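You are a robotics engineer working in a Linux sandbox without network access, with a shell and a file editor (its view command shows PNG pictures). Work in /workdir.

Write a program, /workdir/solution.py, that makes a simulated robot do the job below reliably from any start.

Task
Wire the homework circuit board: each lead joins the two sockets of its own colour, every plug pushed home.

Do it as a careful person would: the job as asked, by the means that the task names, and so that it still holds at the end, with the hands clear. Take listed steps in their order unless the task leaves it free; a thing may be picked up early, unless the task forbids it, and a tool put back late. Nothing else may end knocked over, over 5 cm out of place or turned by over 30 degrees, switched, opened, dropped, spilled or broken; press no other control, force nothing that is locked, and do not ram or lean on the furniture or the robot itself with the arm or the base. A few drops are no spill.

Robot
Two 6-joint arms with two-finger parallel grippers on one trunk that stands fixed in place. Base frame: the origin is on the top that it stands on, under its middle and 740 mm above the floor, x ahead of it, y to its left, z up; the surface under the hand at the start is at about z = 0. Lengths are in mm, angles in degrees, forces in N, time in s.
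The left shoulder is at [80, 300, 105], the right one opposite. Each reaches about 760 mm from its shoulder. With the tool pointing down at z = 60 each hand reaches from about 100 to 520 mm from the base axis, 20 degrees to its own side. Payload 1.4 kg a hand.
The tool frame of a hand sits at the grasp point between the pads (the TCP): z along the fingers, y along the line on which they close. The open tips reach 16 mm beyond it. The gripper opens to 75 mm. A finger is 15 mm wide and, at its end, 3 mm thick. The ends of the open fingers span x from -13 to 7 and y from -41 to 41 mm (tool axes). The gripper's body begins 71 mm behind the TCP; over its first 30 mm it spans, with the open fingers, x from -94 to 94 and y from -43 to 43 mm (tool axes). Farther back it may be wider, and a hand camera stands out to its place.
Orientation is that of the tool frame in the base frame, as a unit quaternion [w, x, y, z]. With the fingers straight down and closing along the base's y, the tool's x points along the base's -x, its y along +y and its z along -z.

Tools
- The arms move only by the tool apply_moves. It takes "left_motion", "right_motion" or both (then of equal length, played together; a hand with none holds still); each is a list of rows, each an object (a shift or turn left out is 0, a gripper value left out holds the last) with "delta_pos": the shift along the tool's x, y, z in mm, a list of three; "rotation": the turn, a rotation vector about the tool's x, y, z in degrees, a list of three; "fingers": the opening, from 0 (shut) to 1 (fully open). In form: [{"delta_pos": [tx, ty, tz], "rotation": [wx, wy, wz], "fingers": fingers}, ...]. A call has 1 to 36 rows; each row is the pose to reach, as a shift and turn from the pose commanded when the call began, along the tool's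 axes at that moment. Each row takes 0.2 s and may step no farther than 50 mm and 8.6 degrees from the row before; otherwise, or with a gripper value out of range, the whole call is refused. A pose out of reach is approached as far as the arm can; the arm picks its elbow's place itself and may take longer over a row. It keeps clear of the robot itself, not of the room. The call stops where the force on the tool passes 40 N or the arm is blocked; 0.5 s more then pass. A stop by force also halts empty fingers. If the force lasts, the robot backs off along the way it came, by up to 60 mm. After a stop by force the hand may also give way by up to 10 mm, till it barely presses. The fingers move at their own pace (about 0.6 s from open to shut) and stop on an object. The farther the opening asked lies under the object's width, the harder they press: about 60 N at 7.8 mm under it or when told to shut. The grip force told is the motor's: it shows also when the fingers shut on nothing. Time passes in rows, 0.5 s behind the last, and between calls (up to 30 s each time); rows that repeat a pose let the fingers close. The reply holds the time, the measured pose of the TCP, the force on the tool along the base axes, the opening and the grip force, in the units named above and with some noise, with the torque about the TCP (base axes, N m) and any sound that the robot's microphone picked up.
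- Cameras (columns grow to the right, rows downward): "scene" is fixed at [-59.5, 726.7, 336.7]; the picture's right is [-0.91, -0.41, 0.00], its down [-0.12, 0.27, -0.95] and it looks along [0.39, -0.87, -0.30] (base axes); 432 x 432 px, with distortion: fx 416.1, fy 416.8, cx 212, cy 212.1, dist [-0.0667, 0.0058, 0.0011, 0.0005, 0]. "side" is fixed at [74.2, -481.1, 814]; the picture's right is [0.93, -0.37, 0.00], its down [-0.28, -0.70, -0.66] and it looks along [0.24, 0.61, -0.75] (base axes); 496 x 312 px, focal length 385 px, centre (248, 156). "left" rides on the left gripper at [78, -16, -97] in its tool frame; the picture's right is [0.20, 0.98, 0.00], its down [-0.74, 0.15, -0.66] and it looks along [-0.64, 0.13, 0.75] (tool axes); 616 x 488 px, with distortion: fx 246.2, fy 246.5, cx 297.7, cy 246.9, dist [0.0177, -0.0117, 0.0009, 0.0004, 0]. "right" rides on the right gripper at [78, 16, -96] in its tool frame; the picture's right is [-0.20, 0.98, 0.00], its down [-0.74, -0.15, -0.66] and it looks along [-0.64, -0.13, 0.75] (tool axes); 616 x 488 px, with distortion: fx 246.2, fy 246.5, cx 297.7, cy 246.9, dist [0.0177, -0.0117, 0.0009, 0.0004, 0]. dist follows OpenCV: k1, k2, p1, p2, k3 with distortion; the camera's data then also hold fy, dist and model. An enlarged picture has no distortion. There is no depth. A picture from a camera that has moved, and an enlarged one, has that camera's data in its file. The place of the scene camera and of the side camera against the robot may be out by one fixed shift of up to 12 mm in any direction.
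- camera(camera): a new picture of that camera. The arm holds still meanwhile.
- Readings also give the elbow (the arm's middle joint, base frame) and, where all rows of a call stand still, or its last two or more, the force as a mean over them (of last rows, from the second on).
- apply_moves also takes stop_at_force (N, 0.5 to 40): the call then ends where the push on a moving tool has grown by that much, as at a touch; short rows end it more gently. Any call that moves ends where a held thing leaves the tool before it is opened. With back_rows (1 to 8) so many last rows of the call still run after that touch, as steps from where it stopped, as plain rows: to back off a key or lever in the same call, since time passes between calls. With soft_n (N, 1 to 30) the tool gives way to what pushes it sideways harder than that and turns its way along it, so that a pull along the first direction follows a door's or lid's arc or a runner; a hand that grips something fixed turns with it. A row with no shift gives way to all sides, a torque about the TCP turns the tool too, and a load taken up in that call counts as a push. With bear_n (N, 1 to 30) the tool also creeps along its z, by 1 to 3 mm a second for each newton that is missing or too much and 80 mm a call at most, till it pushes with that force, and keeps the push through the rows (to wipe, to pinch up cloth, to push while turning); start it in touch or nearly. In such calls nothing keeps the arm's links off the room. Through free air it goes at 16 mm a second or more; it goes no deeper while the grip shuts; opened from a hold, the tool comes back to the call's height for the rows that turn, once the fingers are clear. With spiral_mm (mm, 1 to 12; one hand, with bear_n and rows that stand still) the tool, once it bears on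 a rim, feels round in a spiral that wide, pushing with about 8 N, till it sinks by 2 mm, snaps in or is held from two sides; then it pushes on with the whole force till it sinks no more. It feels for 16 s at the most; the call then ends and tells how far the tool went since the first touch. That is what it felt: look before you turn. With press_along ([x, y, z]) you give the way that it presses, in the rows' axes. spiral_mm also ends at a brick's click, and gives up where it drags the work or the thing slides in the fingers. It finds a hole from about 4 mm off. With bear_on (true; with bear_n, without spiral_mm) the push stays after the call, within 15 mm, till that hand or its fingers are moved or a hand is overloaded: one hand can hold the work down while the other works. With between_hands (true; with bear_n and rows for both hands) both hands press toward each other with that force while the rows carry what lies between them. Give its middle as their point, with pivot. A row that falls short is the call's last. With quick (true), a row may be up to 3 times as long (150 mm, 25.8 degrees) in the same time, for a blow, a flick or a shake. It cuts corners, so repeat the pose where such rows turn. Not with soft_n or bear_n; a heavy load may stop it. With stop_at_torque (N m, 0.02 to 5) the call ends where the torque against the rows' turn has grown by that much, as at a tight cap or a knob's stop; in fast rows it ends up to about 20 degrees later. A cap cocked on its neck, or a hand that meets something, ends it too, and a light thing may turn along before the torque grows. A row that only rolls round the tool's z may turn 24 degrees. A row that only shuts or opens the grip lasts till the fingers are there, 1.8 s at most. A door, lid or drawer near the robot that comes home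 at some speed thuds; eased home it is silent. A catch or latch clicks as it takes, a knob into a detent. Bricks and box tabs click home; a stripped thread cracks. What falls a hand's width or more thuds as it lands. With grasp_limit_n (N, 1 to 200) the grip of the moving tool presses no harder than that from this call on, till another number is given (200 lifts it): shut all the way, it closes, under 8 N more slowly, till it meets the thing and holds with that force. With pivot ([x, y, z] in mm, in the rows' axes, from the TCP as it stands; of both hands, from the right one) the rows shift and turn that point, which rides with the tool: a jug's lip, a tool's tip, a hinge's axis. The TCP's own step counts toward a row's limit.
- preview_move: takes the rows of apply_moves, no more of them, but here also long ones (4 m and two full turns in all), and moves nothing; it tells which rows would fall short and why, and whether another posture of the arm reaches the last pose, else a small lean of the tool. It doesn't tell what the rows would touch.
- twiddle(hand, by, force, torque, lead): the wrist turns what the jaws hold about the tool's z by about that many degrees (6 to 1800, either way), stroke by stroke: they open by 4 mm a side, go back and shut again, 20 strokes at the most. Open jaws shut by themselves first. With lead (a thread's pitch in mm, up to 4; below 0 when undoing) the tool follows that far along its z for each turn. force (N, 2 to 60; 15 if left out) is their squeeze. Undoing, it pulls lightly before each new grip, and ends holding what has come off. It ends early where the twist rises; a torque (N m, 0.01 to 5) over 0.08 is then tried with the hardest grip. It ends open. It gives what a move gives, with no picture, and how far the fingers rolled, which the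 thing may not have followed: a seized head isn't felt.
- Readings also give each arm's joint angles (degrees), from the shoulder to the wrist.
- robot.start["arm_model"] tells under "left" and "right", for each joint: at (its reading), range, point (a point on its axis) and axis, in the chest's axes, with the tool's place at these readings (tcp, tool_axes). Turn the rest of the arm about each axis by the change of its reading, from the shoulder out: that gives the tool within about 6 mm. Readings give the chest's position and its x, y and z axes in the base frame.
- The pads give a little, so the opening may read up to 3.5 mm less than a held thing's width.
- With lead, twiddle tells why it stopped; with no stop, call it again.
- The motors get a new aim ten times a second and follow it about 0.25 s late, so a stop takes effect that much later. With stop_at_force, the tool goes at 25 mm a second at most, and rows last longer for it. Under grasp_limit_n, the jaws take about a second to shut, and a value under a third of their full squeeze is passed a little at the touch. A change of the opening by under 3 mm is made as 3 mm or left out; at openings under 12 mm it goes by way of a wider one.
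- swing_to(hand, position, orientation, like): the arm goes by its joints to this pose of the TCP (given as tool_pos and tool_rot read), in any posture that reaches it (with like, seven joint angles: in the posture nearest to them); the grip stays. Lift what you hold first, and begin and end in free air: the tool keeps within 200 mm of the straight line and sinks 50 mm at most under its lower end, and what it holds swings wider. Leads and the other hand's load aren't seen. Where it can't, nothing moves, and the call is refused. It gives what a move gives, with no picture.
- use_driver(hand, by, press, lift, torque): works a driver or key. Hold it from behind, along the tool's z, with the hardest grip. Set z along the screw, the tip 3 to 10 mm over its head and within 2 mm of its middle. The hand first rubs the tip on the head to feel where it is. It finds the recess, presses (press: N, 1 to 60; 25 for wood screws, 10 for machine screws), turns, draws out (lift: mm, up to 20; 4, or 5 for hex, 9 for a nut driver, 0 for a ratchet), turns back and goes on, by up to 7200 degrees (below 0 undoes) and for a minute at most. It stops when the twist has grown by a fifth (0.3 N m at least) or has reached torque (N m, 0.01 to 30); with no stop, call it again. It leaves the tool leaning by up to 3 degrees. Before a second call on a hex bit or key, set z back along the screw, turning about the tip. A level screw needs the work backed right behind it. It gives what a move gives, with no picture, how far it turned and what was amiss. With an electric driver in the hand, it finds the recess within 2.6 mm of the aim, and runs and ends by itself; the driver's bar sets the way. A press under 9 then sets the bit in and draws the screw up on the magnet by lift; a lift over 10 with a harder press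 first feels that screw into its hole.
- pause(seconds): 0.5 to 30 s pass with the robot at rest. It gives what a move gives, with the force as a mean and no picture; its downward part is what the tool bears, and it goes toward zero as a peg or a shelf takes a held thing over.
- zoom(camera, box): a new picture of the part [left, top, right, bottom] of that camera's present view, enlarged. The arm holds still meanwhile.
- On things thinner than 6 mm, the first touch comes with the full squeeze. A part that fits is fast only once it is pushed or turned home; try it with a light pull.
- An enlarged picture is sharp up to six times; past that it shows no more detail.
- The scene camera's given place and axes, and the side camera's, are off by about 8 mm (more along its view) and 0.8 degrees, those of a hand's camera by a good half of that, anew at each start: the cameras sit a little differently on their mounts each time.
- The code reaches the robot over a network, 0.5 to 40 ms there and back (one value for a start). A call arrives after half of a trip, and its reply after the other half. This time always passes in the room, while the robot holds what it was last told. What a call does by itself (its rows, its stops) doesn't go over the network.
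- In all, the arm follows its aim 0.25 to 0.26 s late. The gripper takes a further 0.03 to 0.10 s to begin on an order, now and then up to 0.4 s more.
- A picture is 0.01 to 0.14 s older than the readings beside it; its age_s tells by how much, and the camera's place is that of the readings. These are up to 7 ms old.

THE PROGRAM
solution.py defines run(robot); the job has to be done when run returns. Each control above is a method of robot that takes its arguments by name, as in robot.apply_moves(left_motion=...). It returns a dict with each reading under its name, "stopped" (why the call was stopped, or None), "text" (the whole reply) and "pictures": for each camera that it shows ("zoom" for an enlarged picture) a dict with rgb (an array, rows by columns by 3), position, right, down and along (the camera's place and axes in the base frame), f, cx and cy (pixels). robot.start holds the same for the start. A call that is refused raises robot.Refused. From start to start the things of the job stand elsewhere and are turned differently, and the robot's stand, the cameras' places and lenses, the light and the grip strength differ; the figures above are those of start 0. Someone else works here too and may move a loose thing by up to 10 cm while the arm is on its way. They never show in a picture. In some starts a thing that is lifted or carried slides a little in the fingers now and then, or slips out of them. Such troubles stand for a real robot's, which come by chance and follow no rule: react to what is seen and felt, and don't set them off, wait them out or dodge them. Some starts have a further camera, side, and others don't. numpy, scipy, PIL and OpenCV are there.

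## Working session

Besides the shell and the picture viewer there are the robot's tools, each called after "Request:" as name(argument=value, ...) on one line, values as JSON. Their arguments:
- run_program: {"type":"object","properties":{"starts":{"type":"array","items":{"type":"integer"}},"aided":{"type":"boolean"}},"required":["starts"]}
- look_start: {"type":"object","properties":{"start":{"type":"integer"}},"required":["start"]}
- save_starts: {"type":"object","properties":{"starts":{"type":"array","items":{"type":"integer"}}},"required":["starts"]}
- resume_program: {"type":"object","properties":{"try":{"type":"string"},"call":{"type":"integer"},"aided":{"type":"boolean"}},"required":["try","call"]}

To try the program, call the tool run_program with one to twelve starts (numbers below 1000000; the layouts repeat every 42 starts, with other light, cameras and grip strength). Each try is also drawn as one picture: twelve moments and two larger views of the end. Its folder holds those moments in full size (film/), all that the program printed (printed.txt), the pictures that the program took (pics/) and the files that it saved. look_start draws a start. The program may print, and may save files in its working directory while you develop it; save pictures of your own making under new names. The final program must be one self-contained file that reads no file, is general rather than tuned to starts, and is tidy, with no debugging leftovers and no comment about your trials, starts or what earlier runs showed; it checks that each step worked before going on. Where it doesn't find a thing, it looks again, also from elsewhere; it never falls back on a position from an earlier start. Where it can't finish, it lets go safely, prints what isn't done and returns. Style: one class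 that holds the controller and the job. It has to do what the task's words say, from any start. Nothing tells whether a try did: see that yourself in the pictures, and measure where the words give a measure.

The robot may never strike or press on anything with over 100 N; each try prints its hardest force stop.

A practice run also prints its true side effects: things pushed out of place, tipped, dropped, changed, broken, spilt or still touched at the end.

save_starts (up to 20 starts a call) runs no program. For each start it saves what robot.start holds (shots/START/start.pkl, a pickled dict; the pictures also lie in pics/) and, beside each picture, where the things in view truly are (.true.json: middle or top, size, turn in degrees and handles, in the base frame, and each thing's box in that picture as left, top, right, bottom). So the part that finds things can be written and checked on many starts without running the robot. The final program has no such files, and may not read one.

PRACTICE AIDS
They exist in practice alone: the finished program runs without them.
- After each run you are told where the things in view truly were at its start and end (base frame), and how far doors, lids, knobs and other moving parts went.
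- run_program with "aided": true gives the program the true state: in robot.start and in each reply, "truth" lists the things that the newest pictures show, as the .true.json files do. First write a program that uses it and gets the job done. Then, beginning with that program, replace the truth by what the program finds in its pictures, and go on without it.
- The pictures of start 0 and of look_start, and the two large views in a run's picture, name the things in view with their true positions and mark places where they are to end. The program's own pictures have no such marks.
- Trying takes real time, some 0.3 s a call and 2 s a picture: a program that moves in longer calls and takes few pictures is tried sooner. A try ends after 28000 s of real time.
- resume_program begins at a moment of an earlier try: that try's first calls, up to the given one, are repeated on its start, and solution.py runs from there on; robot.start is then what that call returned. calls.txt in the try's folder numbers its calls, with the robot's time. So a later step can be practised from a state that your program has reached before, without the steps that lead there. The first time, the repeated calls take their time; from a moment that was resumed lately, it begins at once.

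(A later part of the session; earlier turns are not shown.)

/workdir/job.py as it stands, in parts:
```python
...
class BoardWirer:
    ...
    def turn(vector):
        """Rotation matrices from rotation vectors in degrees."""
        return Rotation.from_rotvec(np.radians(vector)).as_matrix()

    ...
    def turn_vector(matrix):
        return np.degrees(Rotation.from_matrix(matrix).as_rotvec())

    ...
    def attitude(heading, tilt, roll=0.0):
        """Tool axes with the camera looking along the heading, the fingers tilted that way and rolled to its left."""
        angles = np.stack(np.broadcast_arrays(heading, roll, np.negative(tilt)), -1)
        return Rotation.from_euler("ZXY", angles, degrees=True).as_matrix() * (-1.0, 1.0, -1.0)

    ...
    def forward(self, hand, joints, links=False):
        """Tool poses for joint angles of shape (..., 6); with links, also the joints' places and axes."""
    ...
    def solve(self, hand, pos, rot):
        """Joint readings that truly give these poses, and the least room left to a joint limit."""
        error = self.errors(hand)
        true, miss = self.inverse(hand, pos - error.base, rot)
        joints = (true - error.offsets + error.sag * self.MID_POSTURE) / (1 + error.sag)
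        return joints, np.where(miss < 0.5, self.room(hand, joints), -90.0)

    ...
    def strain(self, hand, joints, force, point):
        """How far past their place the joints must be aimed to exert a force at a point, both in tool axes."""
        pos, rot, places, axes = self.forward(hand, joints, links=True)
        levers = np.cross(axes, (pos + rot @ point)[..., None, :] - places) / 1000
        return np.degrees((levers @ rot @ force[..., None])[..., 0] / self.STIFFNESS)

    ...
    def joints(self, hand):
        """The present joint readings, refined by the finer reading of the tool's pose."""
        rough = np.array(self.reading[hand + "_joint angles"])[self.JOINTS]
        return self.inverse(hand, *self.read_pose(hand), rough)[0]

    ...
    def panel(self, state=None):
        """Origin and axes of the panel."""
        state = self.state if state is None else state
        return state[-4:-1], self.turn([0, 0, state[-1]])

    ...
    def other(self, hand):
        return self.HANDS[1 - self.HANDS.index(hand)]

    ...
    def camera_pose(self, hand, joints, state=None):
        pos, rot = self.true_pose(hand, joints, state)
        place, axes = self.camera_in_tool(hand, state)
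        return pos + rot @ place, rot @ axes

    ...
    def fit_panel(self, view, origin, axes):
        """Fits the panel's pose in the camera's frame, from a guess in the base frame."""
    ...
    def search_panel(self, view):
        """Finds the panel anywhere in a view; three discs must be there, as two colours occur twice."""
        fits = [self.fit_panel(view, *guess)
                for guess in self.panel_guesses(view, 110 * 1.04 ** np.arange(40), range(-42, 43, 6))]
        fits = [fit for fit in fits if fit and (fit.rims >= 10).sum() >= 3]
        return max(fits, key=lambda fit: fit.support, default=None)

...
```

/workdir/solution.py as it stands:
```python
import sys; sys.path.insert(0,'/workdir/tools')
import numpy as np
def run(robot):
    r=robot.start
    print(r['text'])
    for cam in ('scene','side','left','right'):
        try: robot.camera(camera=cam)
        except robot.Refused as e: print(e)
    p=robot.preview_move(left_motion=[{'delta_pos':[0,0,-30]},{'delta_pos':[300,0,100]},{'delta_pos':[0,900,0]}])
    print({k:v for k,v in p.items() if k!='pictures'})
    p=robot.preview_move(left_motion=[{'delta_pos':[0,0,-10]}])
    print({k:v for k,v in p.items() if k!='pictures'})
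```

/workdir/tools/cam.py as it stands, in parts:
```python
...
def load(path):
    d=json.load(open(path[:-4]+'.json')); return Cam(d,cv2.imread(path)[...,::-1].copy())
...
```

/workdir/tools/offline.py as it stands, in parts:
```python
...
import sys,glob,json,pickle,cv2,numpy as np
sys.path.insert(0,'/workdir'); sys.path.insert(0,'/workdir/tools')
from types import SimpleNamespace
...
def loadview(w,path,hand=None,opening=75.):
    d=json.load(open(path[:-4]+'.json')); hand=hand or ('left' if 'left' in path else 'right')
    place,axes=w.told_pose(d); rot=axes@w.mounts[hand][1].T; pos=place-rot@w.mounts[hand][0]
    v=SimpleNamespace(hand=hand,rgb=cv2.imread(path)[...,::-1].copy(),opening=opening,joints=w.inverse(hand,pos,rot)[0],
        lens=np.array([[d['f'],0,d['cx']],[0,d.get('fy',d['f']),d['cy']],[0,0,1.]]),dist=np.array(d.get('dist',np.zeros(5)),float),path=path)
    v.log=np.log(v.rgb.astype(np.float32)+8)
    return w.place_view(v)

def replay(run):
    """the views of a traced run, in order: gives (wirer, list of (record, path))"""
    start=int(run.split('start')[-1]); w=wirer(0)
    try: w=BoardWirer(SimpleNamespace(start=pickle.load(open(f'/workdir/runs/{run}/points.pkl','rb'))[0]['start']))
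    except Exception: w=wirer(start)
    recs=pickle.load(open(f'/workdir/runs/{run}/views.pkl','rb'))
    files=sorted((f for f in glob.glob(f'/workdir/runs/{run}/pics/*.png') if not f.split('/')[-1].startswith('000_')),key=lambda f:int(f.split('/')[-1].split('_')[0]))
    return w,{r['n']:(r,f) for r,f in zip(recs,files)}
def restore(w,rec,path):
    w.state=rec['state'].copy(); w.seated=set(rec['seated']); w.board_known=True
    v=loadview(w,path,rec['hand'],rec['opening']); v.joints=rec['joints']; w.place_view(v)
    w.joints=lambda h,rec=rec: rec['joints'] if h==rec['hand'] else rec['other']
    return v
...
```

View /workdir/viz/m.png

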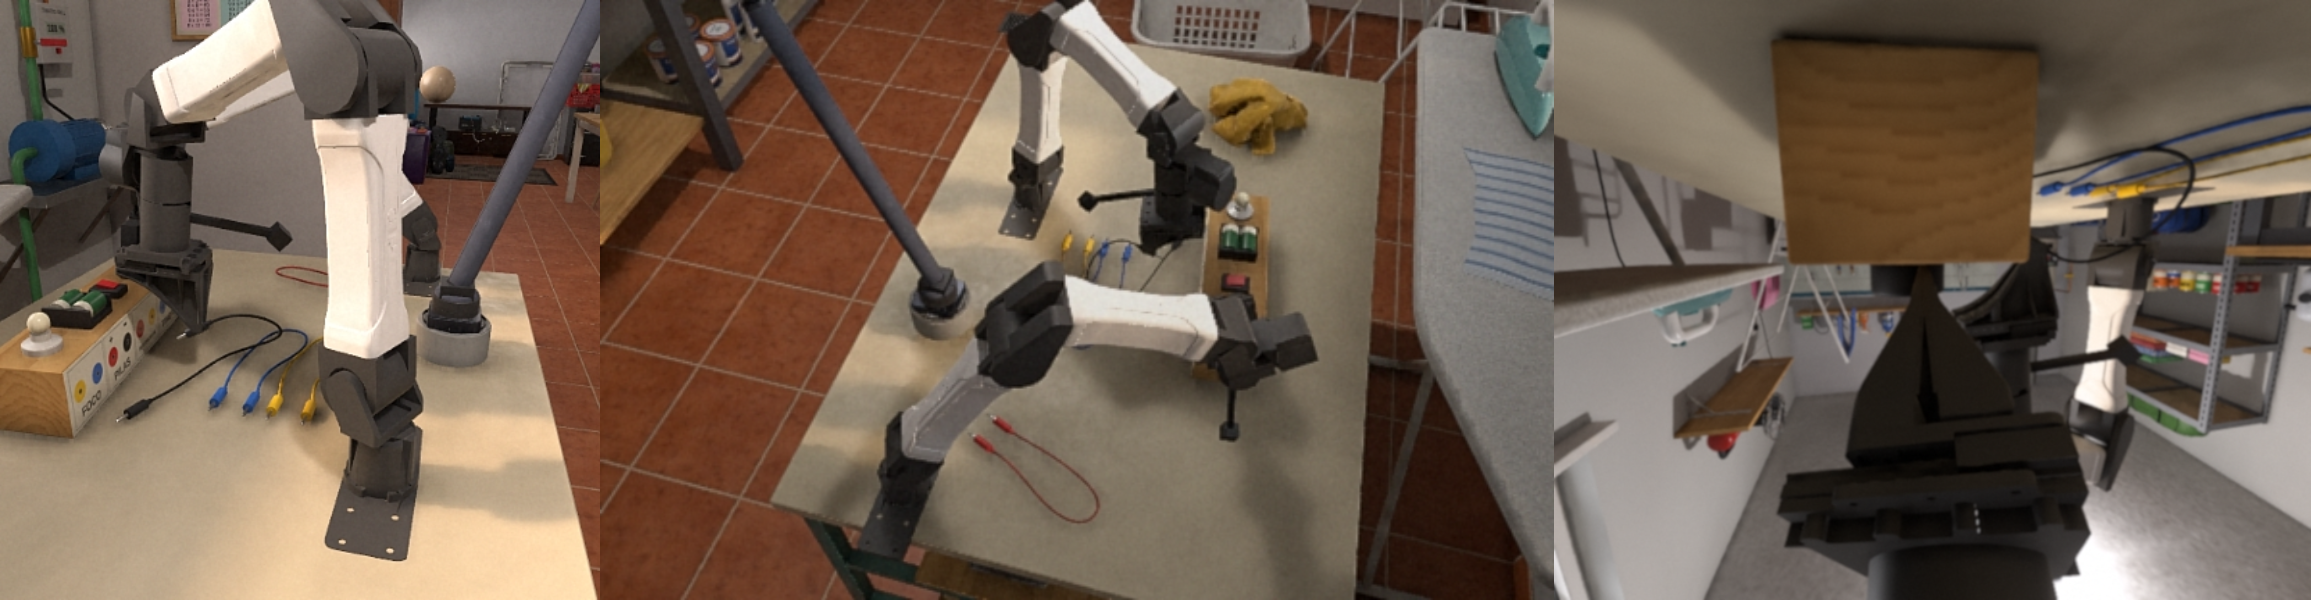

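```bash
cd /workdir && cat > /tmp/a.py <<'EOF'
import sys,re; sys.path.insert(0,'/workdir/tools')
from offline import *
for run in ['019_start1','019_start2','019_start3','019_start4','019_start5','019_start6']:
    w,recs=replay(run); L=open(f'/workdir/runs/{run}/trace.txt').read().splitlines()
    if run.endswith('1'): print(w.chains['right'].limits.T)
    for i,l in enumerate(L):
        m=re.search(r'^\[(\d+).*push \d roll \S+ holder \[(.*?)\] hd (\S+) tilt (\d+) force (\d+)',l)
        if not m or 'touch' not in L[i+1]: continue
        r,f=recs[int(m[1])]; w.state=r['state']; hand=w.other(r['hand'])
        spot=np.array(m[2].split(),float); rot=w.attitude(float(m[3]),float(m[4])); o,A=w.panel(); c=w.FINGER_OUTLINE[2]
        q=w.solve(hand,o+A@spot-rot@c,rot)[0]; ld=q+w.strain(hand,q,-float(m[5])*rot[2],c)
        h=re.search(r'holding \[(.*?)\] F (\[.*?\]) turn (.*)',L[i+2])
        print(run[-1],hand[0],m[3],m[4],q.round(),ld.round(),(np.array(h[1].split(),float)-spot,h[3]) if h else 'FAIL')
EOF
python /tmp/a.py
```

```text
[[-148.  -88.    2.  -88.    2. -118.]
 [ 173.  118.  175.   88.  178.  118.]]
1 l -75 60 [-10.  24.  93.  56.  32. -82.] [-10.  33.  99.  60.  56. -82.] (array([-5. , -5.8, -7.1]), '[-0.6  1.  -0.6]')
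1 l -15 20 [27. 23. 83. 54. 95. 11.] [26. 33. 90. 61. 94. 11.] (array([-7.5,  0. , -5.3]), '[0.5 2.7 0.1]')
1 r 90 60 [ 23.  16. 108.  24.  38. -50.] [ 23.  25. 115.  41.  57. -50.] (array([ -0.6,  -0.2, -10.7]), '[-1.4 -0.1 -0.5]')
1 r 0 36 [ 50.  37.  65.  55. 118.  42.] [ 49.  48.  72.  69. 109.  42.] (array([-4.3, -9.7, -9.4]), '[-1.7  2.   0. ]')
1 r -255 60 [ 22.  27.  89.  53.  32. -77.] [ 22.  37.  95.  59.  55. -77.] (array([ 2.3,  1.1, -9.1]), '[-0.3 -0.6  0.1]')
1 r 0 36 [ 50.  37.  65.  55. 118.  42.] [ 49.  48.  72.  69. 109.  42.] (array([ -4.4, -12.5,  -9. ]), '[-1.8  2.7 -0.5]')
1 l -60 60 [ -4.   9. 117.  17.  40. -46.] [ -4.  17. 125.  36.  57. -46.] (array([ -2.6,  -0.4, -10.6]), '[ 0.1  1.1 -0.1]')
1 r 0 36 [ 49.  38.  64.  55. 117.  42.] [ 49.  49.  71.  70. 109.  42.] (array([-4. , -7. , -9.9]), '[-1.2  2.3  0.2]')
2 r -255 60 [ 23.  35.  76.  54.  30. -80.] [ 23.  45.  82.  58.  54. -80.] FAIL
2 l -60 60 [-18.   3. 121.  36.  32. -66.] [-18.   9. 128.  46.  54. -66.] (array([-4.4, -1.5, -8.3]), '[ 0.8  1.4 -0.1]')
2 l 0 36 [ 26.   7. 108.  34. 105.  22.] [ 26.  15. 116.  53. 100.  22.] (array([-4.1,  3.4, -8.4]), '[ 0.1  1.4 -0.4]')
2 r -255 60 [ 23.  35.  76.  54.  30. -79.] [ 23.  45.  82.  59.  54. -79.] FAIL
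2 r -255 60 [ 23.  35.  75.  55.  30. -79.] [ 23.  46.  82.  59.  54. -79.] FAIL
2 r -255 60 [ 23.  36.  75.  55.  30. -79.] [ 23.  46.  81.  59.  54. -79.] FAIL
2 l 0 28 [ 25.  13.  98.  45. 101.  22.] [ 25.  21. 105.  58.  98.  22.] (array([-9.5,  1. , -7.4]), '[ 1.   1.2 -0.6]')
2 l -60 60 [-24.   7. 115.  47.  30. -77.] [-24.  14. 121.  52.  54. -77.] (array([-6.3, -5.1, -7.8]), '[ 0.   1.5 -0.6]')
2 l -45 52 [ -5.  -6. 128.  19.  53. -36.] [ -5.   2. 137.  41.  65. -36.] (array([ 0.4,  3.9, -9.8]), '[ 1.   1.  -0.1]')
2 r 0 36 [ 51.  42.  55.  56. 116.  40.] [ 51.  54.  63.  70. 108.  40.] (array([ -8. ,  -2.6, -12.7]), '[-2.   3.2 -0.1]')
2 l -60 60 [-24.   8. 115.  47.  30. -77.] [-24.  15. 121.  52.  54. -77.] (array([-0.2, -2.6, -7.8]), '[ 0.1  0.9 -0.1]')
2 r -255 60 [ 23.  36.  75.  55.  29. -80.] [ 23.  46.  81.  59.  53. -80.] FAIL
2 r -255 60 [ 23.  36.  75.  55.  29. -79.] [ 23.  46.  81.  59.  53. -79.] FAIL
2 r -255 60 [ 23.  36.  75.  55.  29. -79.] [ 23.  46.  81.  59.  53. -79.] FAIL
3 l -75 52 [  1.  15. 101.  45.  43. -70.] [  1.  24. 107.  53.  63. -70.] (array([ -5.2,   0.4, -11.7]), '[-0.1  2.1 -0.1]')
3 l 0 36 [ 39.  18.  94.  35. 113.  30.] [ 38.  28. 101.  52. 107.  30.] (array([ -5.7,   0. , -11.4]), '[ 0.4  2.1 -0.4]')
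3 r 90 60 [ 12.  21.  99.  40.  32. -61.] [ 12.  30. 106.  52.  53. -61.] (array([ -3.5,   1.4, -10.6]), '[-0.8  1.   0.1]')
3 r 0 28 [ 39.  36.  64.  60. 107.  41.] [ 40.  47.  71.  71. 102.  41.] (array([-7.6, -5.1, -8.8]), '[-1.6  1.9  0.2]')
3 r 90 60 [ 12.  21.  99.  40.  32. -60.] [ 13.  30. 106.  52.  53. -60.] (array([ -3.5,   0.3, -10.6]), '[-1.1  0.9  0.3]')
3 r 0 36 [ 47.  46.  50.  61. 116.  46.] [ 48.  58.  57.  75. 107.  46.] (array([ -7.1,  -6.5, -10.2]), '[-2.1  2.3  0.7]')
3 l -60 44 [ 12.   9. 107.  29.  61. -42.] [ 11.  18. 115.  47.  72. -42.] (array([ -6.1,   1. , -11.4]), '[ 0.9  2.3 -0.1]')
3 r 0 36 [ 47.  45.  51.  61. 116.  46.] [ 48.  57.  58.  74. 107.  46.] (array([ -6.4,  -4.4, -10.5]), '[-1.8  2.6  0.1]')
4 l -60 52 [-18.   1. 118.  48.  39. -70.] [-17.   8. 125.  57.  58. -70.] (array([-8.2, -6.8, -6.9]), '[-0.1  1.8 -0.7]')
4 l -60 52 [-18.  -0. 119.  49.  39. -71.] [-18.   6. 126.  57.  58. -71.] (array([-6.3, -3.6, -6.9]), '[-0.4  0.3 -1. ]')
4 l -60 52 [-19.  -0. 120.  50.  39. -72.] [-18.   6. 126.  57.  58. -72.] (array([-5.6, -2.4, -6.7]), '[-0.4  1.8 -0.6]')
4 r -255 60 [ 23.  43.  63.  64.  32. -72.] [ 23.  54.  70.  71.  55. -72.] (array([ -1.1,  -4.6, -12. ]), '[-3.  -0.1 -0.4]')
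4 r 15 36 [ 48.  46.  50.  58. 110.  29.] [ 48.  58.  57.  74. 104.  29.] (array([-10.6,  -5. , -10.6]), '[-2.7  1.6 -0.7]')
4 l 15 28 [ 25.  14.  97.  49. 107.  37.] [ 25.  22. 104.  60. 102.  37.] (array([-6.3,  4.9, -6.1]), '[ 0.2  1.2 -0.8]')
4 l -60 60 [-26.   8. 114.  56.  30. -83.] [-26.  15. 120.  58.  54. -83.] (array([-11.3,  -1.6,  -6.1]), '[-1.9  2.7  0. ]')
4 l -45 44 [ -4.  -3. 121.  32.  58. -39.] [ -3.   4. 129.  50.  68. -39.] (array([-5.3,  1.7, -7.8]), '[1.  2.4 0.3]')
4 r 15 36 [ 48.  47.  48.  58. 110.  29.] [ 48.  58.  56.  75. 104.  29.] (array([ -2.8,  -9.2, -10.7]), '[-2.6  1.3 -0.7]')
5 l -60 60 [-18.   5. 118.  38.  30. -69.] [-18.  12. 125.  46.  53. -69.] (array([-1.3,  0.8, -8.4]), '[1.3 0.6 0.2]')
5 l 0 20 [24. 19. 89. 54. 96. 20.] [24. 27. 96. 61. 95. 20.] (array([-6. ,  0.6, -6.8]), '[ 0.4  1.7 -0. ]')
5 r -255 60 [ 21.  35.  78.  57.  29. -70.] [ 22.  44.  84.  65.  52. -70.] (array([ -7. ,   2.2, -10.4]), '[-1.5  0.8  0.7]')
5 r 0 36 [ 49.  44.  53.  61. 116.  49.] [ 50.  55.  61.  74. 106.  49.] (array([-7.8, -3.5, -9.7]), '[-2.2  2.4  0.4]')
5 r -255 60 [ 22.  35.  78.  56.  30. -69.] [ 22.  44.  84.  65.  52. -69.] (array([ -6.6,   1.9, -10.3]), '[-1.   0.3  1. ]')
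5 r 0 36 [ 49.  44.  53.  61. 116.  49.] [ 50.  56.  60.  74. 106.  49.] (array([-6.7, -5.9, -9.7]), '[-2.1  1.6  0.3]')
5 l -45 60 [ -8.  -7. 135.   7.  44. -36.] [ -8.   0. 143.  30.  59. -36.] (array([  0. ,   3.6, -10.7]), '[1.6 0.9 1.1]')
5 r 0 36 [ 49.  44.  54.  61. 116.  50.] [ 50.  55.  61.  73. 107.  50.] (array([-10.6,  -4.5,  -9.6]), '[-1.9  2.4  0.3]')
6 l -75 60 [-12.  16. 105.  54.  29. -85.] [-12.  23. 111.  56.  54. -85.] (array([ 3.2, -0.5, -5.6]), '[ 0.5 -1.1 -0.8]')
6 l -15 36 [ 30.   7. 109.  31.  98.  10.] [ 30.  16. 117.  51.  96.  10.] (array([-3.5,  3.4, -7.3]), '[0.8 0.7 0.8]')
6 l -75 60 [-16.  21.  99.  64.  29. -94.] [-16.  28. 104.  62.  53. -94.] (array([ 0.4, -2.2, -5.3]), '[-0.2 -0.  -0.4]')
6 l -45 52 [  3.  -4. 128.  14.  58. -32.] [  3.   3. 136.  37.  68. -32.] (array([-0.6,  2.5, -8.5]), '[0.8 0.8 0.9]')
6 r 0 44 [ 58.  41.  59.  50. 126.  50.] [ 58.  52.  66.  64. 114.  50.] (array([-10.1,  -4. , -12.6]), '[-1.2  2.5  0.9]')
```

```bash
cd /workdir && cat /tmp/e3.py; cat runs/020_start4/solution.py; cut -c1-250 runs/020_start4/trace.txt | head -60; awk -F'[][ ]' '$2>=50 && $2<=70' runs/019_start4/trace.txt | cut -c1-220
```

```text
import sys; sys.path.insert(0,'/workdir/tools')
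from offline import *
run=sys.argv[1]; w,V=replay(run); ref=int(sys.argv[2]); st=V[ref][0]['state']; hand=V[ref][0]['hand']
i=w.HANDS.index(hand); print('off',st[i*18:i*18+6],'cam',st[i*18+6:i*18+12],'sag',st[i*18+12:i*18+15],'base',st[i*18+15:i*18+18],'panel',st[-4:],V[ref][0]['board'])
for n,(rec,p) in V.items():
    if 'zoom' in p or rec['hand']!=hand or n>int(sys.argv[3]): continue
    v=restore(w,rec,p); fit=w.fit_panel(v,*w.panel()) or w.search_panel(v)
    if fit is None: print(n,None); continue
    w.state=st.copy(); w.place_view(v); k=w.seen_socket(v,fit,3); Ax=v.axes@fit.axes; A=w.panel()[1]
    print(n,'sock',(k-w.socket(3))@A,'turn',w.turn_vector(A.T@Ax),'tool',(v.tool[0]-w.socket(3))@A,'q',v.joints.round(),fit.support)
import sys; sys.path.insert(0,'/workdir/tools')
from tracer import *
def run(robot):
    s=resumed(robot,'019_start4',309); h='right'; s.park('left'); st=s.state.copy(); A=s.panel()[1]
    Q=[[60,39,71,39,108,48],[58,45,55,60,100,50],[56,50,44,70,93,52],[56,55,34,76,93,52],[56,59,26,80,93,52],[53,59,28,80,93,50],[56,55,34,76,93,52],[56,50,44,70,93,52],[46,50,44,70,93,42],[46,52,30,80,93,42],[62,40,30,85,100,55]]
    s.travel(h,*s.true_pose(h,np.array([60,30,71,50,108,48.])))
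    for q in Q:
        q=np.array(q,float); P,R=s.true_pose(h,q)
        if s.clearance(P,R,26.)<8: s.log('skip',q,s.clearance(P,R,26.)); continue
        s.follow(h,[q],stride=15.); v=s.snap(h); fit=s.fit_panel(v,*s.panel()) or s.search_panel(v); r=s.reading
        s.log(r['right_joint angles'],s.joints(h),'F',r['right_ft_force'],'el',r['right_elbow'],'chest',r['chest position'],r['chest axes'][0],'\n     ',fit and (s.seen_socket(v,fit,3)-s.socket(3))@A,fit and s.turn_vector(A.T@v.axes@fit.axes))
    robot.camera(camera='scene')
[314 503s] [59.7, 39.3, 0.0, 70.1, 39.9, 108.0, 48.1] [ 59.7  39.3  70.1  39.8 108.   48.1] F [-0.9, 0.4, 0.4] el [154.1, -138.1, 309.1] chest [-0.0, 0.0, 105.1] [1.0, 0.0, 0.0] 
      [ 1.9 -0.4 -0.8] [-0.1  0.4 -0.2]
[316 505s] [58.1, 45.4, 0.0, 54.6, 59.6, 100.2, 49.8] [ 58.   45.4  54.7  59.5 100.2  49.8] F [-4.6, -7.6, -2.3] el [169.9, -123.9, 289.9] chest [-0.0, 0.0, 105.1] [1.0, 0.0, 0.0] 
      [ 1.8  0.1 -1.9] [-0.   0.4 -0.2]
[318 506s] [56.1, 49.9, 0.0, 43.9, 70.2, 93.3, 52.0] [56.1 50.  43.7 70.2 93.3 51.9] F [-5.9, -8.6, -2.8] el [184.1, -116.1, 275.1] chest [-0.0, 0.0, 105.1] [1.0, 0.0, 0.0] 
      [-4.5  3.3 -1.5] [0.  0.3 0.2]
[320 507s] [55.9, 53.8, 0.0, 36.7, 74.5, 92.7, 52.2] [55.9 53.7 36.8 74.3 92.7 52.2] F [-5.4, -6.9, -1.7] el [191.0, -107.0, 261.1] chest [-0.0, 0.0, 105.1] [1.0, 0.0, 0.0] 
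      [-10.8   4.8  -0.2] [-0.   0.2  0.5]
[322 507s] [56.3, 59.6, 0.0, 24.7, 80.8, 93.2, 52.3] [56.3 59.4 25.3 80.5 93.2 52.4] F [-4.4, -4.6, -2.4] el [198.1, -94.0, 238.9] chest [-0.0, 0.0, 105.1] [1.0, 0.0, 0.0] 
      [-19.2   7.3   0.8] [-0.1 -0.1  0.8]
[324 510s] [52.8, 58.7, 0.0, 29.4, 79.3, 93.0, 49.7] [52.8 58.7 29.3 79.3 92.9 49.6] F [2.8, 4.6, 1.2] el [208.0, -103.9, 241.9] chest [-0.0, 0.0, 105.1] [1.0, 0.0, 0.0] 
      [-18.1   7.4   1.3] [-0.  -0.   0.9]
[326 513s] [55.9, 55.8, 0.0, 33.0, 76.7, 92.8, 51.8] [55.9 55.9 32.8 76.8 92.8 51.8] F [-0.3, -0.3, -1.9] el [193.8, -103.2, 252.9] chest [-0.0, 0.0, 105.1] [1.0, 0.0, 0.0] 
      [-14.9   7.2   0.5] [0.  0.1 0.8]
[328 514s] [55.4, 49.7, 0.0, 44.1, 69.6, 92.6, 51.6] [55.4 49.6 44.2 69.5 92.7 51.7] F [4.7, 4.2, 0.6] el [185.9, -118.0, 275.9] chest [-0.0, 0.0, 105.1] [1.0, 0.0, 0.0] 
      [-6.3  5.1 -0.5] [0.1 0.2 0.5]
[328 514s] skip [46. 50. 44. 70. 93. 42.] 3.7506475655606364
[330 516s] [46.4, 52.6, 0.0, 28.0, 81.2, 93.2, 42.2] [46.4 52.6 28.1 81.1 93.2 42.2] F [5.1, 5.4, 1.6] el [217.8, -133.9, 265.0] chest [-0.0, 0.0, 105.1] [1.0, 0.0, 0.0] 
      [-19.3   7.6   0.8] [-0.1 -0.2  0.9]
[332 520s] [61.6, 39.8, 0.0, 31.0, 84.7, 99.6, 55.0] [61.6 39.9 31.  84.6 99.6 55. ] F [4.3, 8.0, 4.5] el [150.1, -133.9, 308.1] chest [-0.0, 0.0, 105.1] [1.0, 0.0, 0.0] 
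      [-1.8  1.2  0.4] [ 0.2 -0.3  0. ]
[51 80s]   held change along -0.0 up -0.0 side -0.0 pitch -0.0 tip 0.0 looks 2
[52 80s]   socket moved [-23.    2.7   1.5] vs filtered [-0.  -0.   1.4] lean [-0.  -0.1]
[54 85s]   held change along -0.0 up -0.0 side -0.0 pitch -0.0 tip 0.0 looks 3
[55 85s]   socket moved [14.9 -1.3 -0.5] vs filtered [ 0.9 -0.1 -0.5] lean [-0.1 -0.2]
[57 90s]   held change along -0.0 up 0.0 side -0.0 pitch 0.0 tip 0.0 looks 4
[58 90s]   socket moved [-4.   0.4  0.2] vs filtered [-0.3  0.   0.2] lean [ 0.  -0.2]
[58 90s]   push 3 roll 15.0 holder [ 15. 123.  36.] hd -60 tilt 52 force 32 cost 2.9
[62 98s]   touch left off [ 0.8 -5.5  1.6] F [-1.7, -0.3, 0.2]
[64 102s]   holding [  6.8 116.2  29.1] F [1.0, 0.3, 28.8] turn [-0.1  1.8 -0.7]
[66 104s]   held change along -0.0 up 0.0 side -0.0 pitch 0.0 tip 0.0 looks 5
[68 105s]   held change along 0.0 up 0.0 side -0.0 pitch 0.0 tip 0.0 looks 6
[69 105s]   socket moved [14.4 -3.5 -1.2] vs filtered [ 0.9 -0.3 -1.1] lean [-0.1 -0.6]
[69 105s] TROUBLE the board has moved
```

```bash
cd /workdir && ls runs/020_start4/pics | tail -24; python - <<'EOF'
import cv2,numpy as np,glob
f=sorted(glob.glob('/workdir/runs/020_start4/pics/*_right.png'),key=lambda f:int(f.split('/')[-1].split('_')[0]))[-10:]
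a=[cv2.imread(f[i]) for i in (1,2,4,8,9)]+[cv2.resize(cv2.imread(sorted(glob.glob('/workdir/runs/020_start4/pics/*_scene.png'))[-1]),(616,488))]
cv2.imwrite('/workdir/viz/m.png',np.vstack([np.hstack(a[:3]),np.hstack(a[3:])]))
EOF
```

```text
351_zoom.json
351_zoom.png
356_right.json
356_right.png
358_right.json
358_right.png
360_right.json
360_right.png
362_right.json
362_right.png
364_right.json
364_right.png
366_right.json
366_right.png
368_right.json
368_right.png
370_right.json
370_right.png
373_right.json
373_right.png
375_right.json
375_right.png
376_scene.json
376_scene.png
```

View /workdir/viz/m.png

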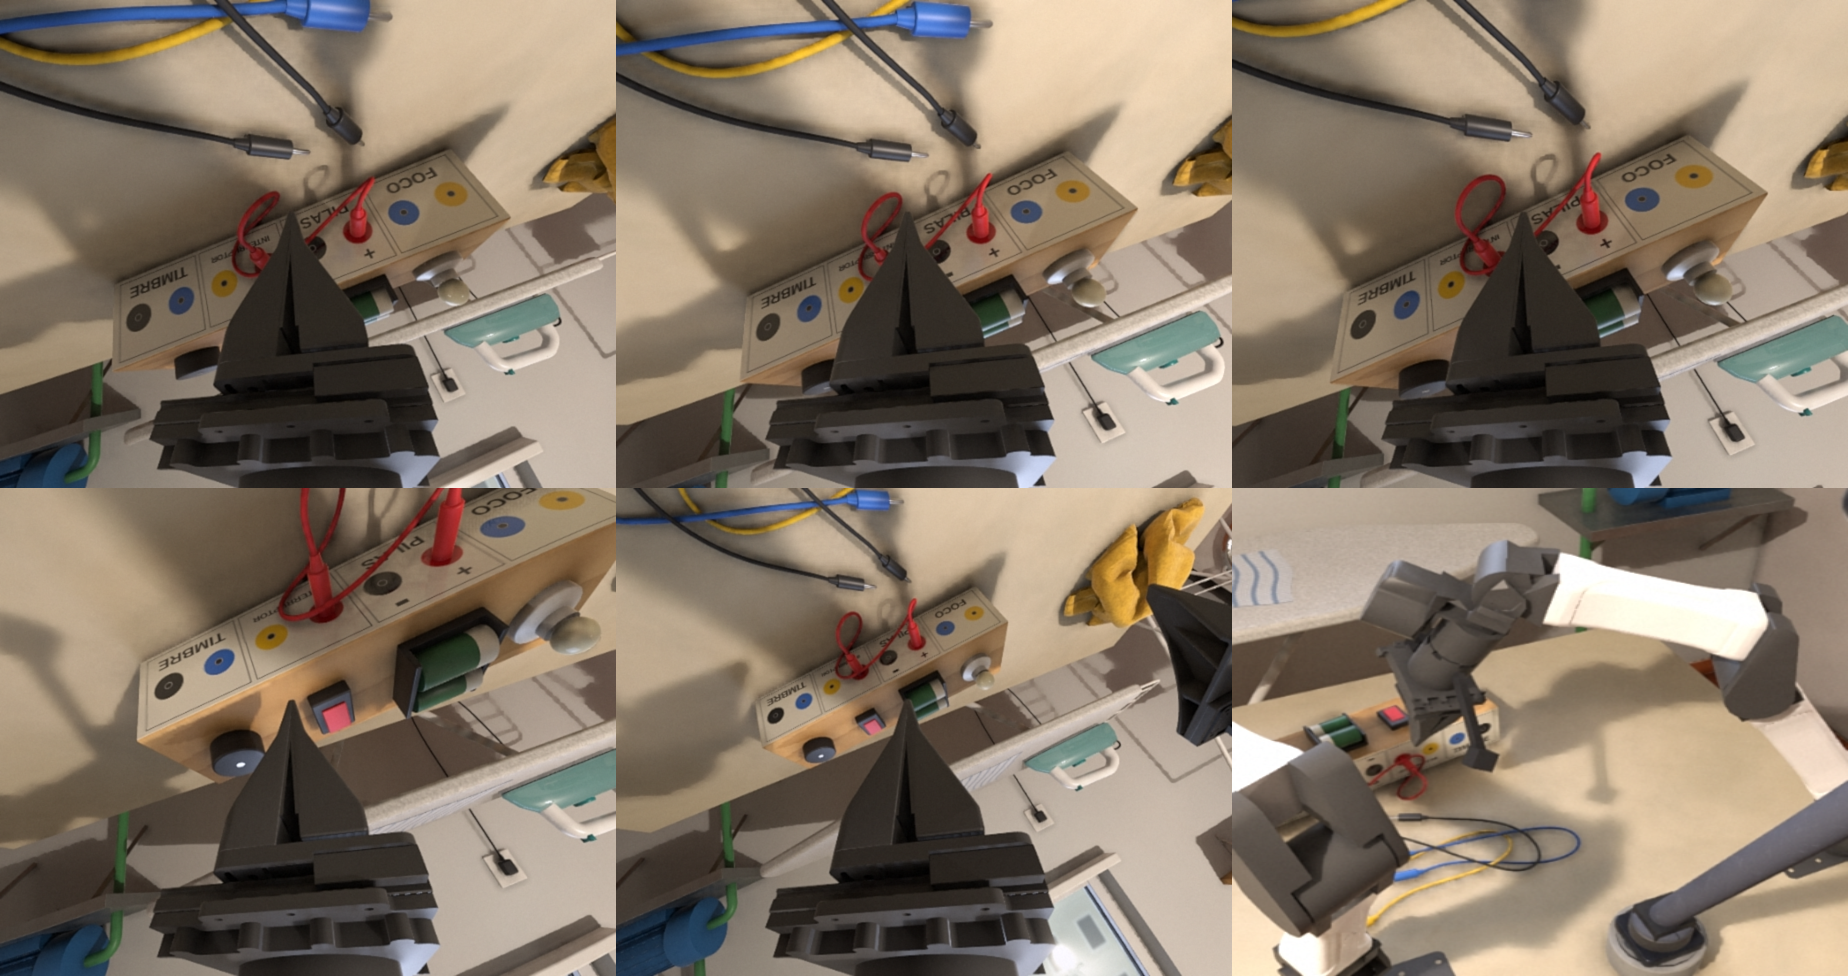

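```bash
cd /workdir && cat > /tmp/a.py <<'EOF'
import sys,re; sys.path.insert(0,'/workdir/tools')
from offline import *
w,V=replay('019_start4'); pts=pickle.load(open('runs/019_start4/points.pkl','rb')); w.state=pts[309]['state'].copy(); w.board_known=True
print(w.state[18:])
print([ (n,V[n][0]['board']) for n in V if 300<n<312][:2])
f=sorted(glob.glob('/workdir/runs/020_start4/pics/*_right.png'),key=lambda f:int(f.split('/')[-1].split('_')[0]))[-10:]
o,A=w.panel()
for p in f:
    v=loadview(w,p,'right',0.); fit=w.fit_panel(v,o,A) or w.search_panel(v)
    Rc=A@fit.axes.T; Pc=o-Rc@fit.origin
    d=json.load(open(p[:-4]+'.json'))
    print(v.joints.round(),'model cam',v.origin,'true-model',Pc-v.origin,'in cam',(Pc-v.origin)@v.axes,'turn',w.turn_vector(Rc@v.axes.T),fit.support,fit.rims,d.get('age_s'),d['f'])
EOF
python /tmp/a.py
```

```text
[  1.   -0.1   0.   -5.   -0.8  -0.4   0.6   2.4   0.1  -0.9  -0.2  -0.3   0.6  -0.2  -0.5  -0.8   0.5   1.  411.1 167.8  43.6  12. ]
[(308, (array([396.9, 160.5,  44. ]), 11.0)), (309, (array([396.9, 160.5,  44. ]), 11.0))]
[ 60.  39.  70.  40. 108.  48.] model cam [228.  156.2 104.3] true-model [-2.3 -0.8 -0.5] in cam [-0.8 -0.8 -2.2] turn [ 0.1 -0.4  0.2] 233 [24 24 19 10 16 23 24 24] 0.05 246.2
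[ 58.  45.  55.  59. 100.  50.] model cam [222.5 147.7 132.4] true-model [-2.2 -1.3  0.5] in cam [-1.1 -0.3 -2.4] turn [ 0.1 -0.4  0.2] 216 [24 24 19  9  4 24 24 24] 0.046 246.2
[56. 50. 44. 70. 93. 52.] model cam [226.5 146.5 155.2] true-model [ 4.4 -1.7  0.5] in cam [-1.1  3.4  3. ] turn [ 0.  -0.3 -0.2] 209 [24 24 19 11  0 22 24 24] 0.032 246.2
[56. 54. 37. 74. 93. 52.] model cam [230.  151.  156.8] true-model [10.9 -1.2 -0.3] in cam [-0.3  6.6  8.8] turn [ 0.  -0.2 -0.5] 212 [24 24 20 12  0 24 24 24] 0.053 246.2
[56. 60. 25. 81. 93. 52.] model cam [231.9 158.2 158.3] true-model [20.1 -1.2 -0.5] in cam [ 0.4 11.8 16.2] turn [ 0.1  0.1 -0.8] 222 [24 24 20 11  7 24 24 24] 0.04 246.2
[53. 59. 30. 79. 93. 50.] model cam [256.  138.6 146.3] true-model [18.6 -1.5 -1.2] in cam [ 0.  10.6 15.4] turn [ 0.   0.  -0.9] 219 [24 24 20 17  3 19 24 24] 0.028 246.2
[56. 56. 33. 76. 93. 52.] model cam [231.6 151.7 155.2] true-model [15.4 -1.8 -0.8] in cam [-0.7  9.1 12.5] turn [ 0.  -0.1 -0.8] 216 [24 24 20 12  0 24 24 24] 0.046 246.2
[55. 50. 44. 69. 93. 52.] model cam [230.7 145.  157.3] true-model [ 6.3 -2.1 -0.2] in cam [-1.5  4.2  4.9] turn [-0.  -0.3 -0.5] 214 [24 24 19 12  0 24 24 24] 0.043 246.2
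[46. 52. 28. 81. 93. 42.] model cam [296.1  90.9 194.4] true-model [19.6 -2.1 -0.5] in cam [-0.9 10.6 16.7] turn [ 0.   0.3 -0.9] 234 [20 24 20 22 15 24 24 24] 0.024 246.2
[ 62.  40.  31.  85. 100.  55.] model cam [171.7 127.4 276.5] true-model [2.8 0.2 0.7] in cam [0.5 1.8 2.3] turn [-0.2  0.2 -0. ] 213 [21 24 19 19 12 24 24 24] 0.053 246.2
```

```bash
cd /workdir && cat > /tmp/a.py <<'EOF'
import sys,re; sys.path.insert(0,'/workdir/tools')
from offline import *
rows=[]
for run in ['019_start%d'%i for i in range(1,7)]+['018_start0']:
    w,V=replay(run)
    for n,(rec,p) in V.items():
        if 'zoom' in p or rec['board'] is None: continue
        v=restore(w,rec,p); fit=w.fit_panel(v,*w.panel())
        if fit is None or fit.support<120: fit=w.search_panel(v) if n<80 else None
        if fit is None or fit.support<120: continue
        o,yaw=rec['board']; A=w.turn([0,0,yaw]); Rc=A@fit.axes.T; Pc=o-Rc@fit.origin
        rows.append(dict(run=run,n=n,hand=rec['hand'],q=rec['joints'],Pc=Pc,Rc=Rc,model=v.origin,axes=v.axes,board=(o,yaw),fit=fit,other=rec['other']))
pickle.dump(rows,open('/tmp/rows.pkl','wb'))
for r in rows:
    if r['run']=='019_start4' and r['n']<170: print(r['n'],r['hand'][0],r['q'].round(),r['Pc']-r['model'],r['board'])
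EOF
time python /tmp/a.py
```

```text
7 r [ 45. -25. 106.  65. 104.  20.] [-14.5  12.8  10.6] (array([396.9, 160.5,  44. ]), 11.0)
9 r [ 56.  37.  58.  82. 104.  55.] [-16.7   5.2 -16.7] (array([396.9, 160.5,  44. ]), 11.0)
11 r [ 60.  40.  56.  83. 128.  83.] [-38.3   3.   -3.8] (array([396.9, 160.5,  44. ]), 11.0)
13 r [54. 33. 63. 82. 93.  9.] [-29.3   0.3   2. ] (array([396.9, 160.5,  44. ]), 11.0)
15 r [ 50.  10. 105.  28. 100.  11.] [-35.   -0.9  -2.1] (array([396.9, 160.5,  44. ]), 11.0)
17 r [ 61.  34.  69.  61. 114.  47.] [-33.7  -1.8  -2.5] (array([396.9, 160.5,  44. ]), 11.0)
19 r [ 56.  18.  77.  83. 115.  73.] [-34.    0.8  -1. ] (array([396.9, 160.5,  44. ]), 11.0)
22 l [ 48. -22. 105.  68. 112.  34.] [ 1.3  1.4 -5.5] (array([396.9, 160.5,  44. ]), 11.0)
24 l [ 44.   8.  93.  74. 103.  66.] [-17.2  -5.1  -1.8] (array([396.9, 160.5,  44. ]), 11.0)
26 l [ 49.  13.  95.  78. 126.  98.] [-16.4  -4.7  -0.8] (array([396.9, 160.5,  44. ]), 11.0)
28 l [ 20. -16. 118.  72.  90.  -2.] [-12.5  -2.   -0.4] (array([396.9, 160.5,  44. ]), 11.0)
30 l [  6. -38. 141.  37.  84.  -3.] [-11.1  -2.5  -0.5] (array([396.9, 160.5,  44. ]), 11.0)
32 l [ 34. -16. 127.  48. 110.  43.] [-14.6  -1.8  -1.2] (array([396.9, 160.5,  44. ]), 11.0)
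34 l [ 45.  -9. 106.  83. 115.  88.] [-17.5  -2.9  -0.4] (array([396.9, 160.5,  44. ]), 11.0)
36 l [ 15.  -5. 103.  81.  91.  31.] [-15.5  -4.    1.2] (array([396.9, 160.5,  44. ]), 11.0)
52 r [56. 59. 26. 80. 93. 52.] [ 6.7 -5.9 -3.2] (array([396.9, 160.5,  44. ]), 11.0)
55 r [58. 51. 40. 73. 93. 53.] [-8.3 -5.1 -0.5] (array([396.9, 160.5,  44. ]), 11.0)
58 r [57. 53. 37. 74. 94. 53.] [-3.5 -5.1 -1.1] (array([396.9, 160.5,  44. ]), 11.0)
69 r [ 60.  39.  71.  39. 108.  48.] [-17.8  -4.3  -0.7] (array([396.9, 160.5,  44. ]), 11.0)
83 l [53.  7. 91. 83. 92. 69.] [-17.7  -2.1  -1. ] (array([396.9, 160.5,  44. ]), 11.0)
103 r [56. 56. 33. 76. 93. 52.] [ 1.3 -6.1 -1.1] (array([396.9, 160.5,  44. ]), 11.0)
106 r [58. 53. 38. 74. 93. 53.] [-4.8 -4.6 -0.5] (array([396.9, 160.5,  44. ]), 11.0)
117 r [ 60.  40.  70.  40. 108.  48.] [-17.8  -3.7  -0.7] (array([396.9, 160.5,  44. ]), 11.0)
131 l [34. 23. 71. 80. 98. 50.] [-16.4  -4.1   1.2] (array([396.9, 160.5,  44. ]), 11.0)
153 r [56. 56. 31. 77. 94. 52.] [ 2.9 -6.  -1. ] (array([396.9, 160.5,  44. ]), 11.0)
156 r [58. 52. 39. 73. 94. 52.] [-6.3 -4.9  0. ] (array([396.9, 160.5,  44. ]), 11.0)
167 r [ 60.  39.  71.  38. 108.  48.] [-17.4  -3.8  -0.8] (array([396.9, 160.5,  44. ]), 11.0)
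real	0m50.404s
user	0m48.444s
sys	0m1.474s
```

```bash
cd /workdir && cat > /tmp/b.py <<'EOF'
import sys,re; sys.path.insert(0,'/workdir/tools')
from offline import *
from scipy.optimize import least_squares
rows=pickle.load(open('/tmp/rows.pkl','rb'))
for run in sorted({r['run'] for r in rows}):
    w,V=replay(run); st=V[max(V)][0]['state']
    for hi,hand in enumerate(w.HANDS):
        R=[r for r in rows if r['run']==run and r['hand']==hand]
        Q=np.array([r['q'] for r in R]); P=np.array([r['Pc'] for r in R]); A=np.array([r['Rc'] for r in R])
        sp=np.array(w.SPREAD); sp[15:]=30
        def res(x,raw=False):
            s=st.copy(); s[hi*18:hi*18+18]=x; s[hi*18+6:hi*18+12]=st[hi*18+6:hi*18+12]
            p,a=w.camera_pose(hand,Q,s); e=np.c_[P-p,w.turn_vector(A@a.transpose(0,2,1))]
            return e if raw else np.r_[(e/np.r_[[1.5]*3,[.4]*3]).ravel(),x/sp]
        x=least_squares(res,st[hi*18:hi*18+18],loss='cauchy').x; e=res(x,True)
        print(run,hand,len(R),'off',x[:6],'sag',x[12:15],'base',x[15:],'rms',np.median(abs(e),0),'maxq2 %.0f minq3 %.0f'%(Q[:,1].max(),Q[:,2].min()))
        for r,ei in zip(R,e):
            if np.abs(ei[:3]).max()>5: print('      ',r['n'],r['q'].round(),ei,'tcp',w.forward(hand,r['q'])[0].round())
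EOF
time python /tmp/b.py
```

```text
018_start0 left 35 off [0.4 0.4 0.6 2.4 1.  0.9] sag [0.1 0.1 0.2] base [10.5 -0.5  4.3] rms [1.1 0.9 1.  0.1 0.3 0.1] maxq2 52 minq3 36
       22 [ 48. -22. 105.  68. 112.  34.] [ 4.5  4.6 10.7 -0.2  1.7 -0.1] tcp [250. 150. 215.]
       24 [ 45.  25.  68.  76. 104.  61.] [ 3.2  1.4  5.2 -0.   1.3 -0.3] tcp [350.  15. 143.]
       141 [ 35. -16. 112.  78.  92.  47.] [ 2.3 -6.4  8.1  0.1  0.8  0.8] tcp [202. 169. 148.]
       193 [ 35. -16. 112.  79.  92.  47.] [ 4.6 -3.  10.2 -0.1  1.2  0.4] tcp [200. 169. 148.]
018_start0 right 22 off [ 0.9  2.8  0.1 -4.8  4.6  1.6] sag [-0.7 -0.2  0.1] base [-19.2   3.8  18.8] rms [1.2 0.7 1.1 0.2 0.3 0.3] maxq2 57 minq3 34
       7 [ 45. -25. 107.  65. 104.  20.] [ 3.6  3.2 26.4  0.   3.4 -1.3] tcp [ 249. -150.  215.]
       9 [ 57.  46.  43.  83. 102.  54.] [ 6.4  1.5 10.3 -0.4  2.  -1. ] tcp [311.  87. 107.]
       17 [ 50.  29.  77.  52. 106.  36.] [ 1.7  0.3  5.5 -0.   1.  -0.7] tcp [368.  38.  90.]
019_start1 left 37 off [-0.   1.6  0.3 -1.5 -1.4 -0.4] sag [-0.   0.8  0.8] base [-5.3  5.4 10.5] rms [1.  1.2 1.  0.1 0.3 0.2] maxq2 41 minq3 45
       261 [  4.  -8. 107.  78.  91. -11.] [ 2.1 -4.1  5.1  0.4  0.2  0.2] tcp [266. 296. 147.]
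019_start1 right 16 off [ 0.  -0.2  0.5 -2.8 -0.7  2. ] sag [ 0.2 -0.1 -0.3] base [-12.7  -1.    2.3] rms [0.7 0.8 0.5 0.  0.1 0.2] maxq2 55 minq3 43
       62 [ 60.  53.  46.  61. 121.  74.] [416.8 167.8  -0.3  -0.1  -0.2  17. ] tcp [380. 156.  58.]
       64 [ 59.  55.  43.  62. 120.  72.] [416.1 170.8   0.6  -0.    0.   17.3] tcp [391. 152.  57.]
019_start2 left 40 off [ 0.1  0.2  0.4 -2.5  1.   1.6] sag [ 0.1 -0.1 -0.1] base [-11.5  -2.2   3.1] rms [0.5 0.6 0.7 0.2 0.1 0.1] maxq2 39 minq3 46
019_start2 right 25 off [ 0.6  2.7  0.8 -1.9  1.4  4.1] sag [0.1 0.  0.2] base [-1.7 -8.  18.1] rms [0.8 0.8 1.4 0.1 0.5 0.3] maxq2 58 minq3 27
       7 [ 44. -25. 107.  65. 104.  20.] [-0.   0.8 14.4 -0.4  2.8 -1. ] tcp [ 249. -150.  216.]
       9 [ 66.  40.  51.  81. 106.  64.] [ 5.6 -0.5  7.4 -0.1  1.4 -0.7] tcp [252. 108. 120.]
       17 [ 65.  32.  69.  60. 115.  51.] [ 3.8 -0.8  5.6 -0.1  1.3 -0.5] tcp [291. 106. 103.]
019_start3 left 41 off [-0.7  0.6 -0.   2.6 -3.5  0.3] sag [ 0.2  0.1 -0. ] base [10.8  6.9  1.2] rms [0.3 0.6 0.7 0.1 0.1 0.1] maxq2 43 minq3 40
019_start3 right 18 off [-0.4  0.2  0.4 -3.4  0.7 -3.2] sag [ 0.4  0.1 -0.2] base [-17.5   6.9   4.8] rms [0.9 0.3 0.4 0.1 0.1 0.2] maxq2 41 minq3 52
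019_start4 left 35 off [ 0.1  0.2 -0.1 -2.2  0.3 -2.1] sag [ 0.2  0.2 -0.1] base [-11.4  -1.5   2.3] rms [0.4 0.4 0.7 0.1 0.1 0.1] maxq2 32 minq3 59
019_start4 right 36 off [-0.7  1.3 -0.2 -6.2 -0.8 -0.8] sag [ 0.2 -0.2 -0.1] base [-31.9  -2.2   8.7] rms [1.7 0.6 0.5 0.1 0.1 0.3] maxq2 59 minq3 26
       52 [56. 59. 26. 80. 93. 52.] [22.7 -0.9 -1.  -0.1  0.2 -0.8] tcp [332. 147.  82.]
       55 [58. 51. 40. 73. 93. 53.] [ 7.8 -1.2  0.6 -0.1  0.  -0.1] tcp [308. 149.  83.]
       58 [57. 53. 37. 74. 94. 53.] [12.7 -0.7 -0.1 -0.1  0.  -0.4] tcp [322. 146.  80.]
       103 [56. 56. 33. 76. 93. 52.] [17.2 -1.1 -0.3 -0.2  0.1 -0.6] tcp [330. 144.  79.]
       106 [58. 53. 38. 74. 93. 53.] [11.6 -0.9  0.  -0.1  0.1 -0.3] tcp [313. 149.  83.]
       153 [56. 56. 31. 77. 94. 52.] [18.9 -1.1 -0.7 -0.1  0.2 -0.7] tcp [331. 145.  82.]
       156 [58. 52. 39. 73. 94. 52.] [ 9.6 -1.   0.3 -0.1  0.1 -0.2] tcp [311. 150.  81.]
       315 [ 60.  58.  35.  57. 108.  49.] [10.5 -0.3 -0.   0.1  0.1 -0.1] tcp [372. 199.  70.]
       352 [ 60.  58.  35.  57. 108.  49.] [ 9.4  0.3 -0.8  0.1  0.  -0.2] tcp [368. 203.  72.]
       387 [ 60.  56.  38.  55. 108.  49.] [ 6.   0.9  0.   0.   0.1 -0.1] tcp [371. 198.  70.]
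019_start5 left 49 off [ 1.  -0.1  0.3 -0.7  1.6  2.2] sag [ 0.3  0.1 -0.1] base [-1.1  3.5  1. ] rms [0.5 0.5 0.4 0.1 0.1 0.1] maxq2 34 minq3 55
019_start5 right 18 off [ 0.4  0.2 -0.1 -3.4  1.5 -4.3] sag [ 0.  -0.2 -0.3] base [-19.2   5.8   2.9] rms [0.4 0.4 0.5 0.1 0.1 0.1] maxq2 55 minq3 35
019_start6 left 33 off [ 0.7  0.2 -0.4 -2.   1.   3.3] sag [ 0.3  0.3 -0.1] base [-10.4   4.3   2. ] rms [0.5 0.3 0.5 0.1 0.1 0.1] maxq2 30 minq3 63
019_start6 right 19 off [-0.4  1.6  0.8 -1.5 -0.5 -2.8] sag [ 0.1  0.  -0.1] base [-5.9  1.5  9.7] rms [0.9 0.6 0.5 0.1 0.1 0.4] maxq2 51 minq3 45
real	0m1.754s
user	0m1.827s
sys	0m0.097s
```

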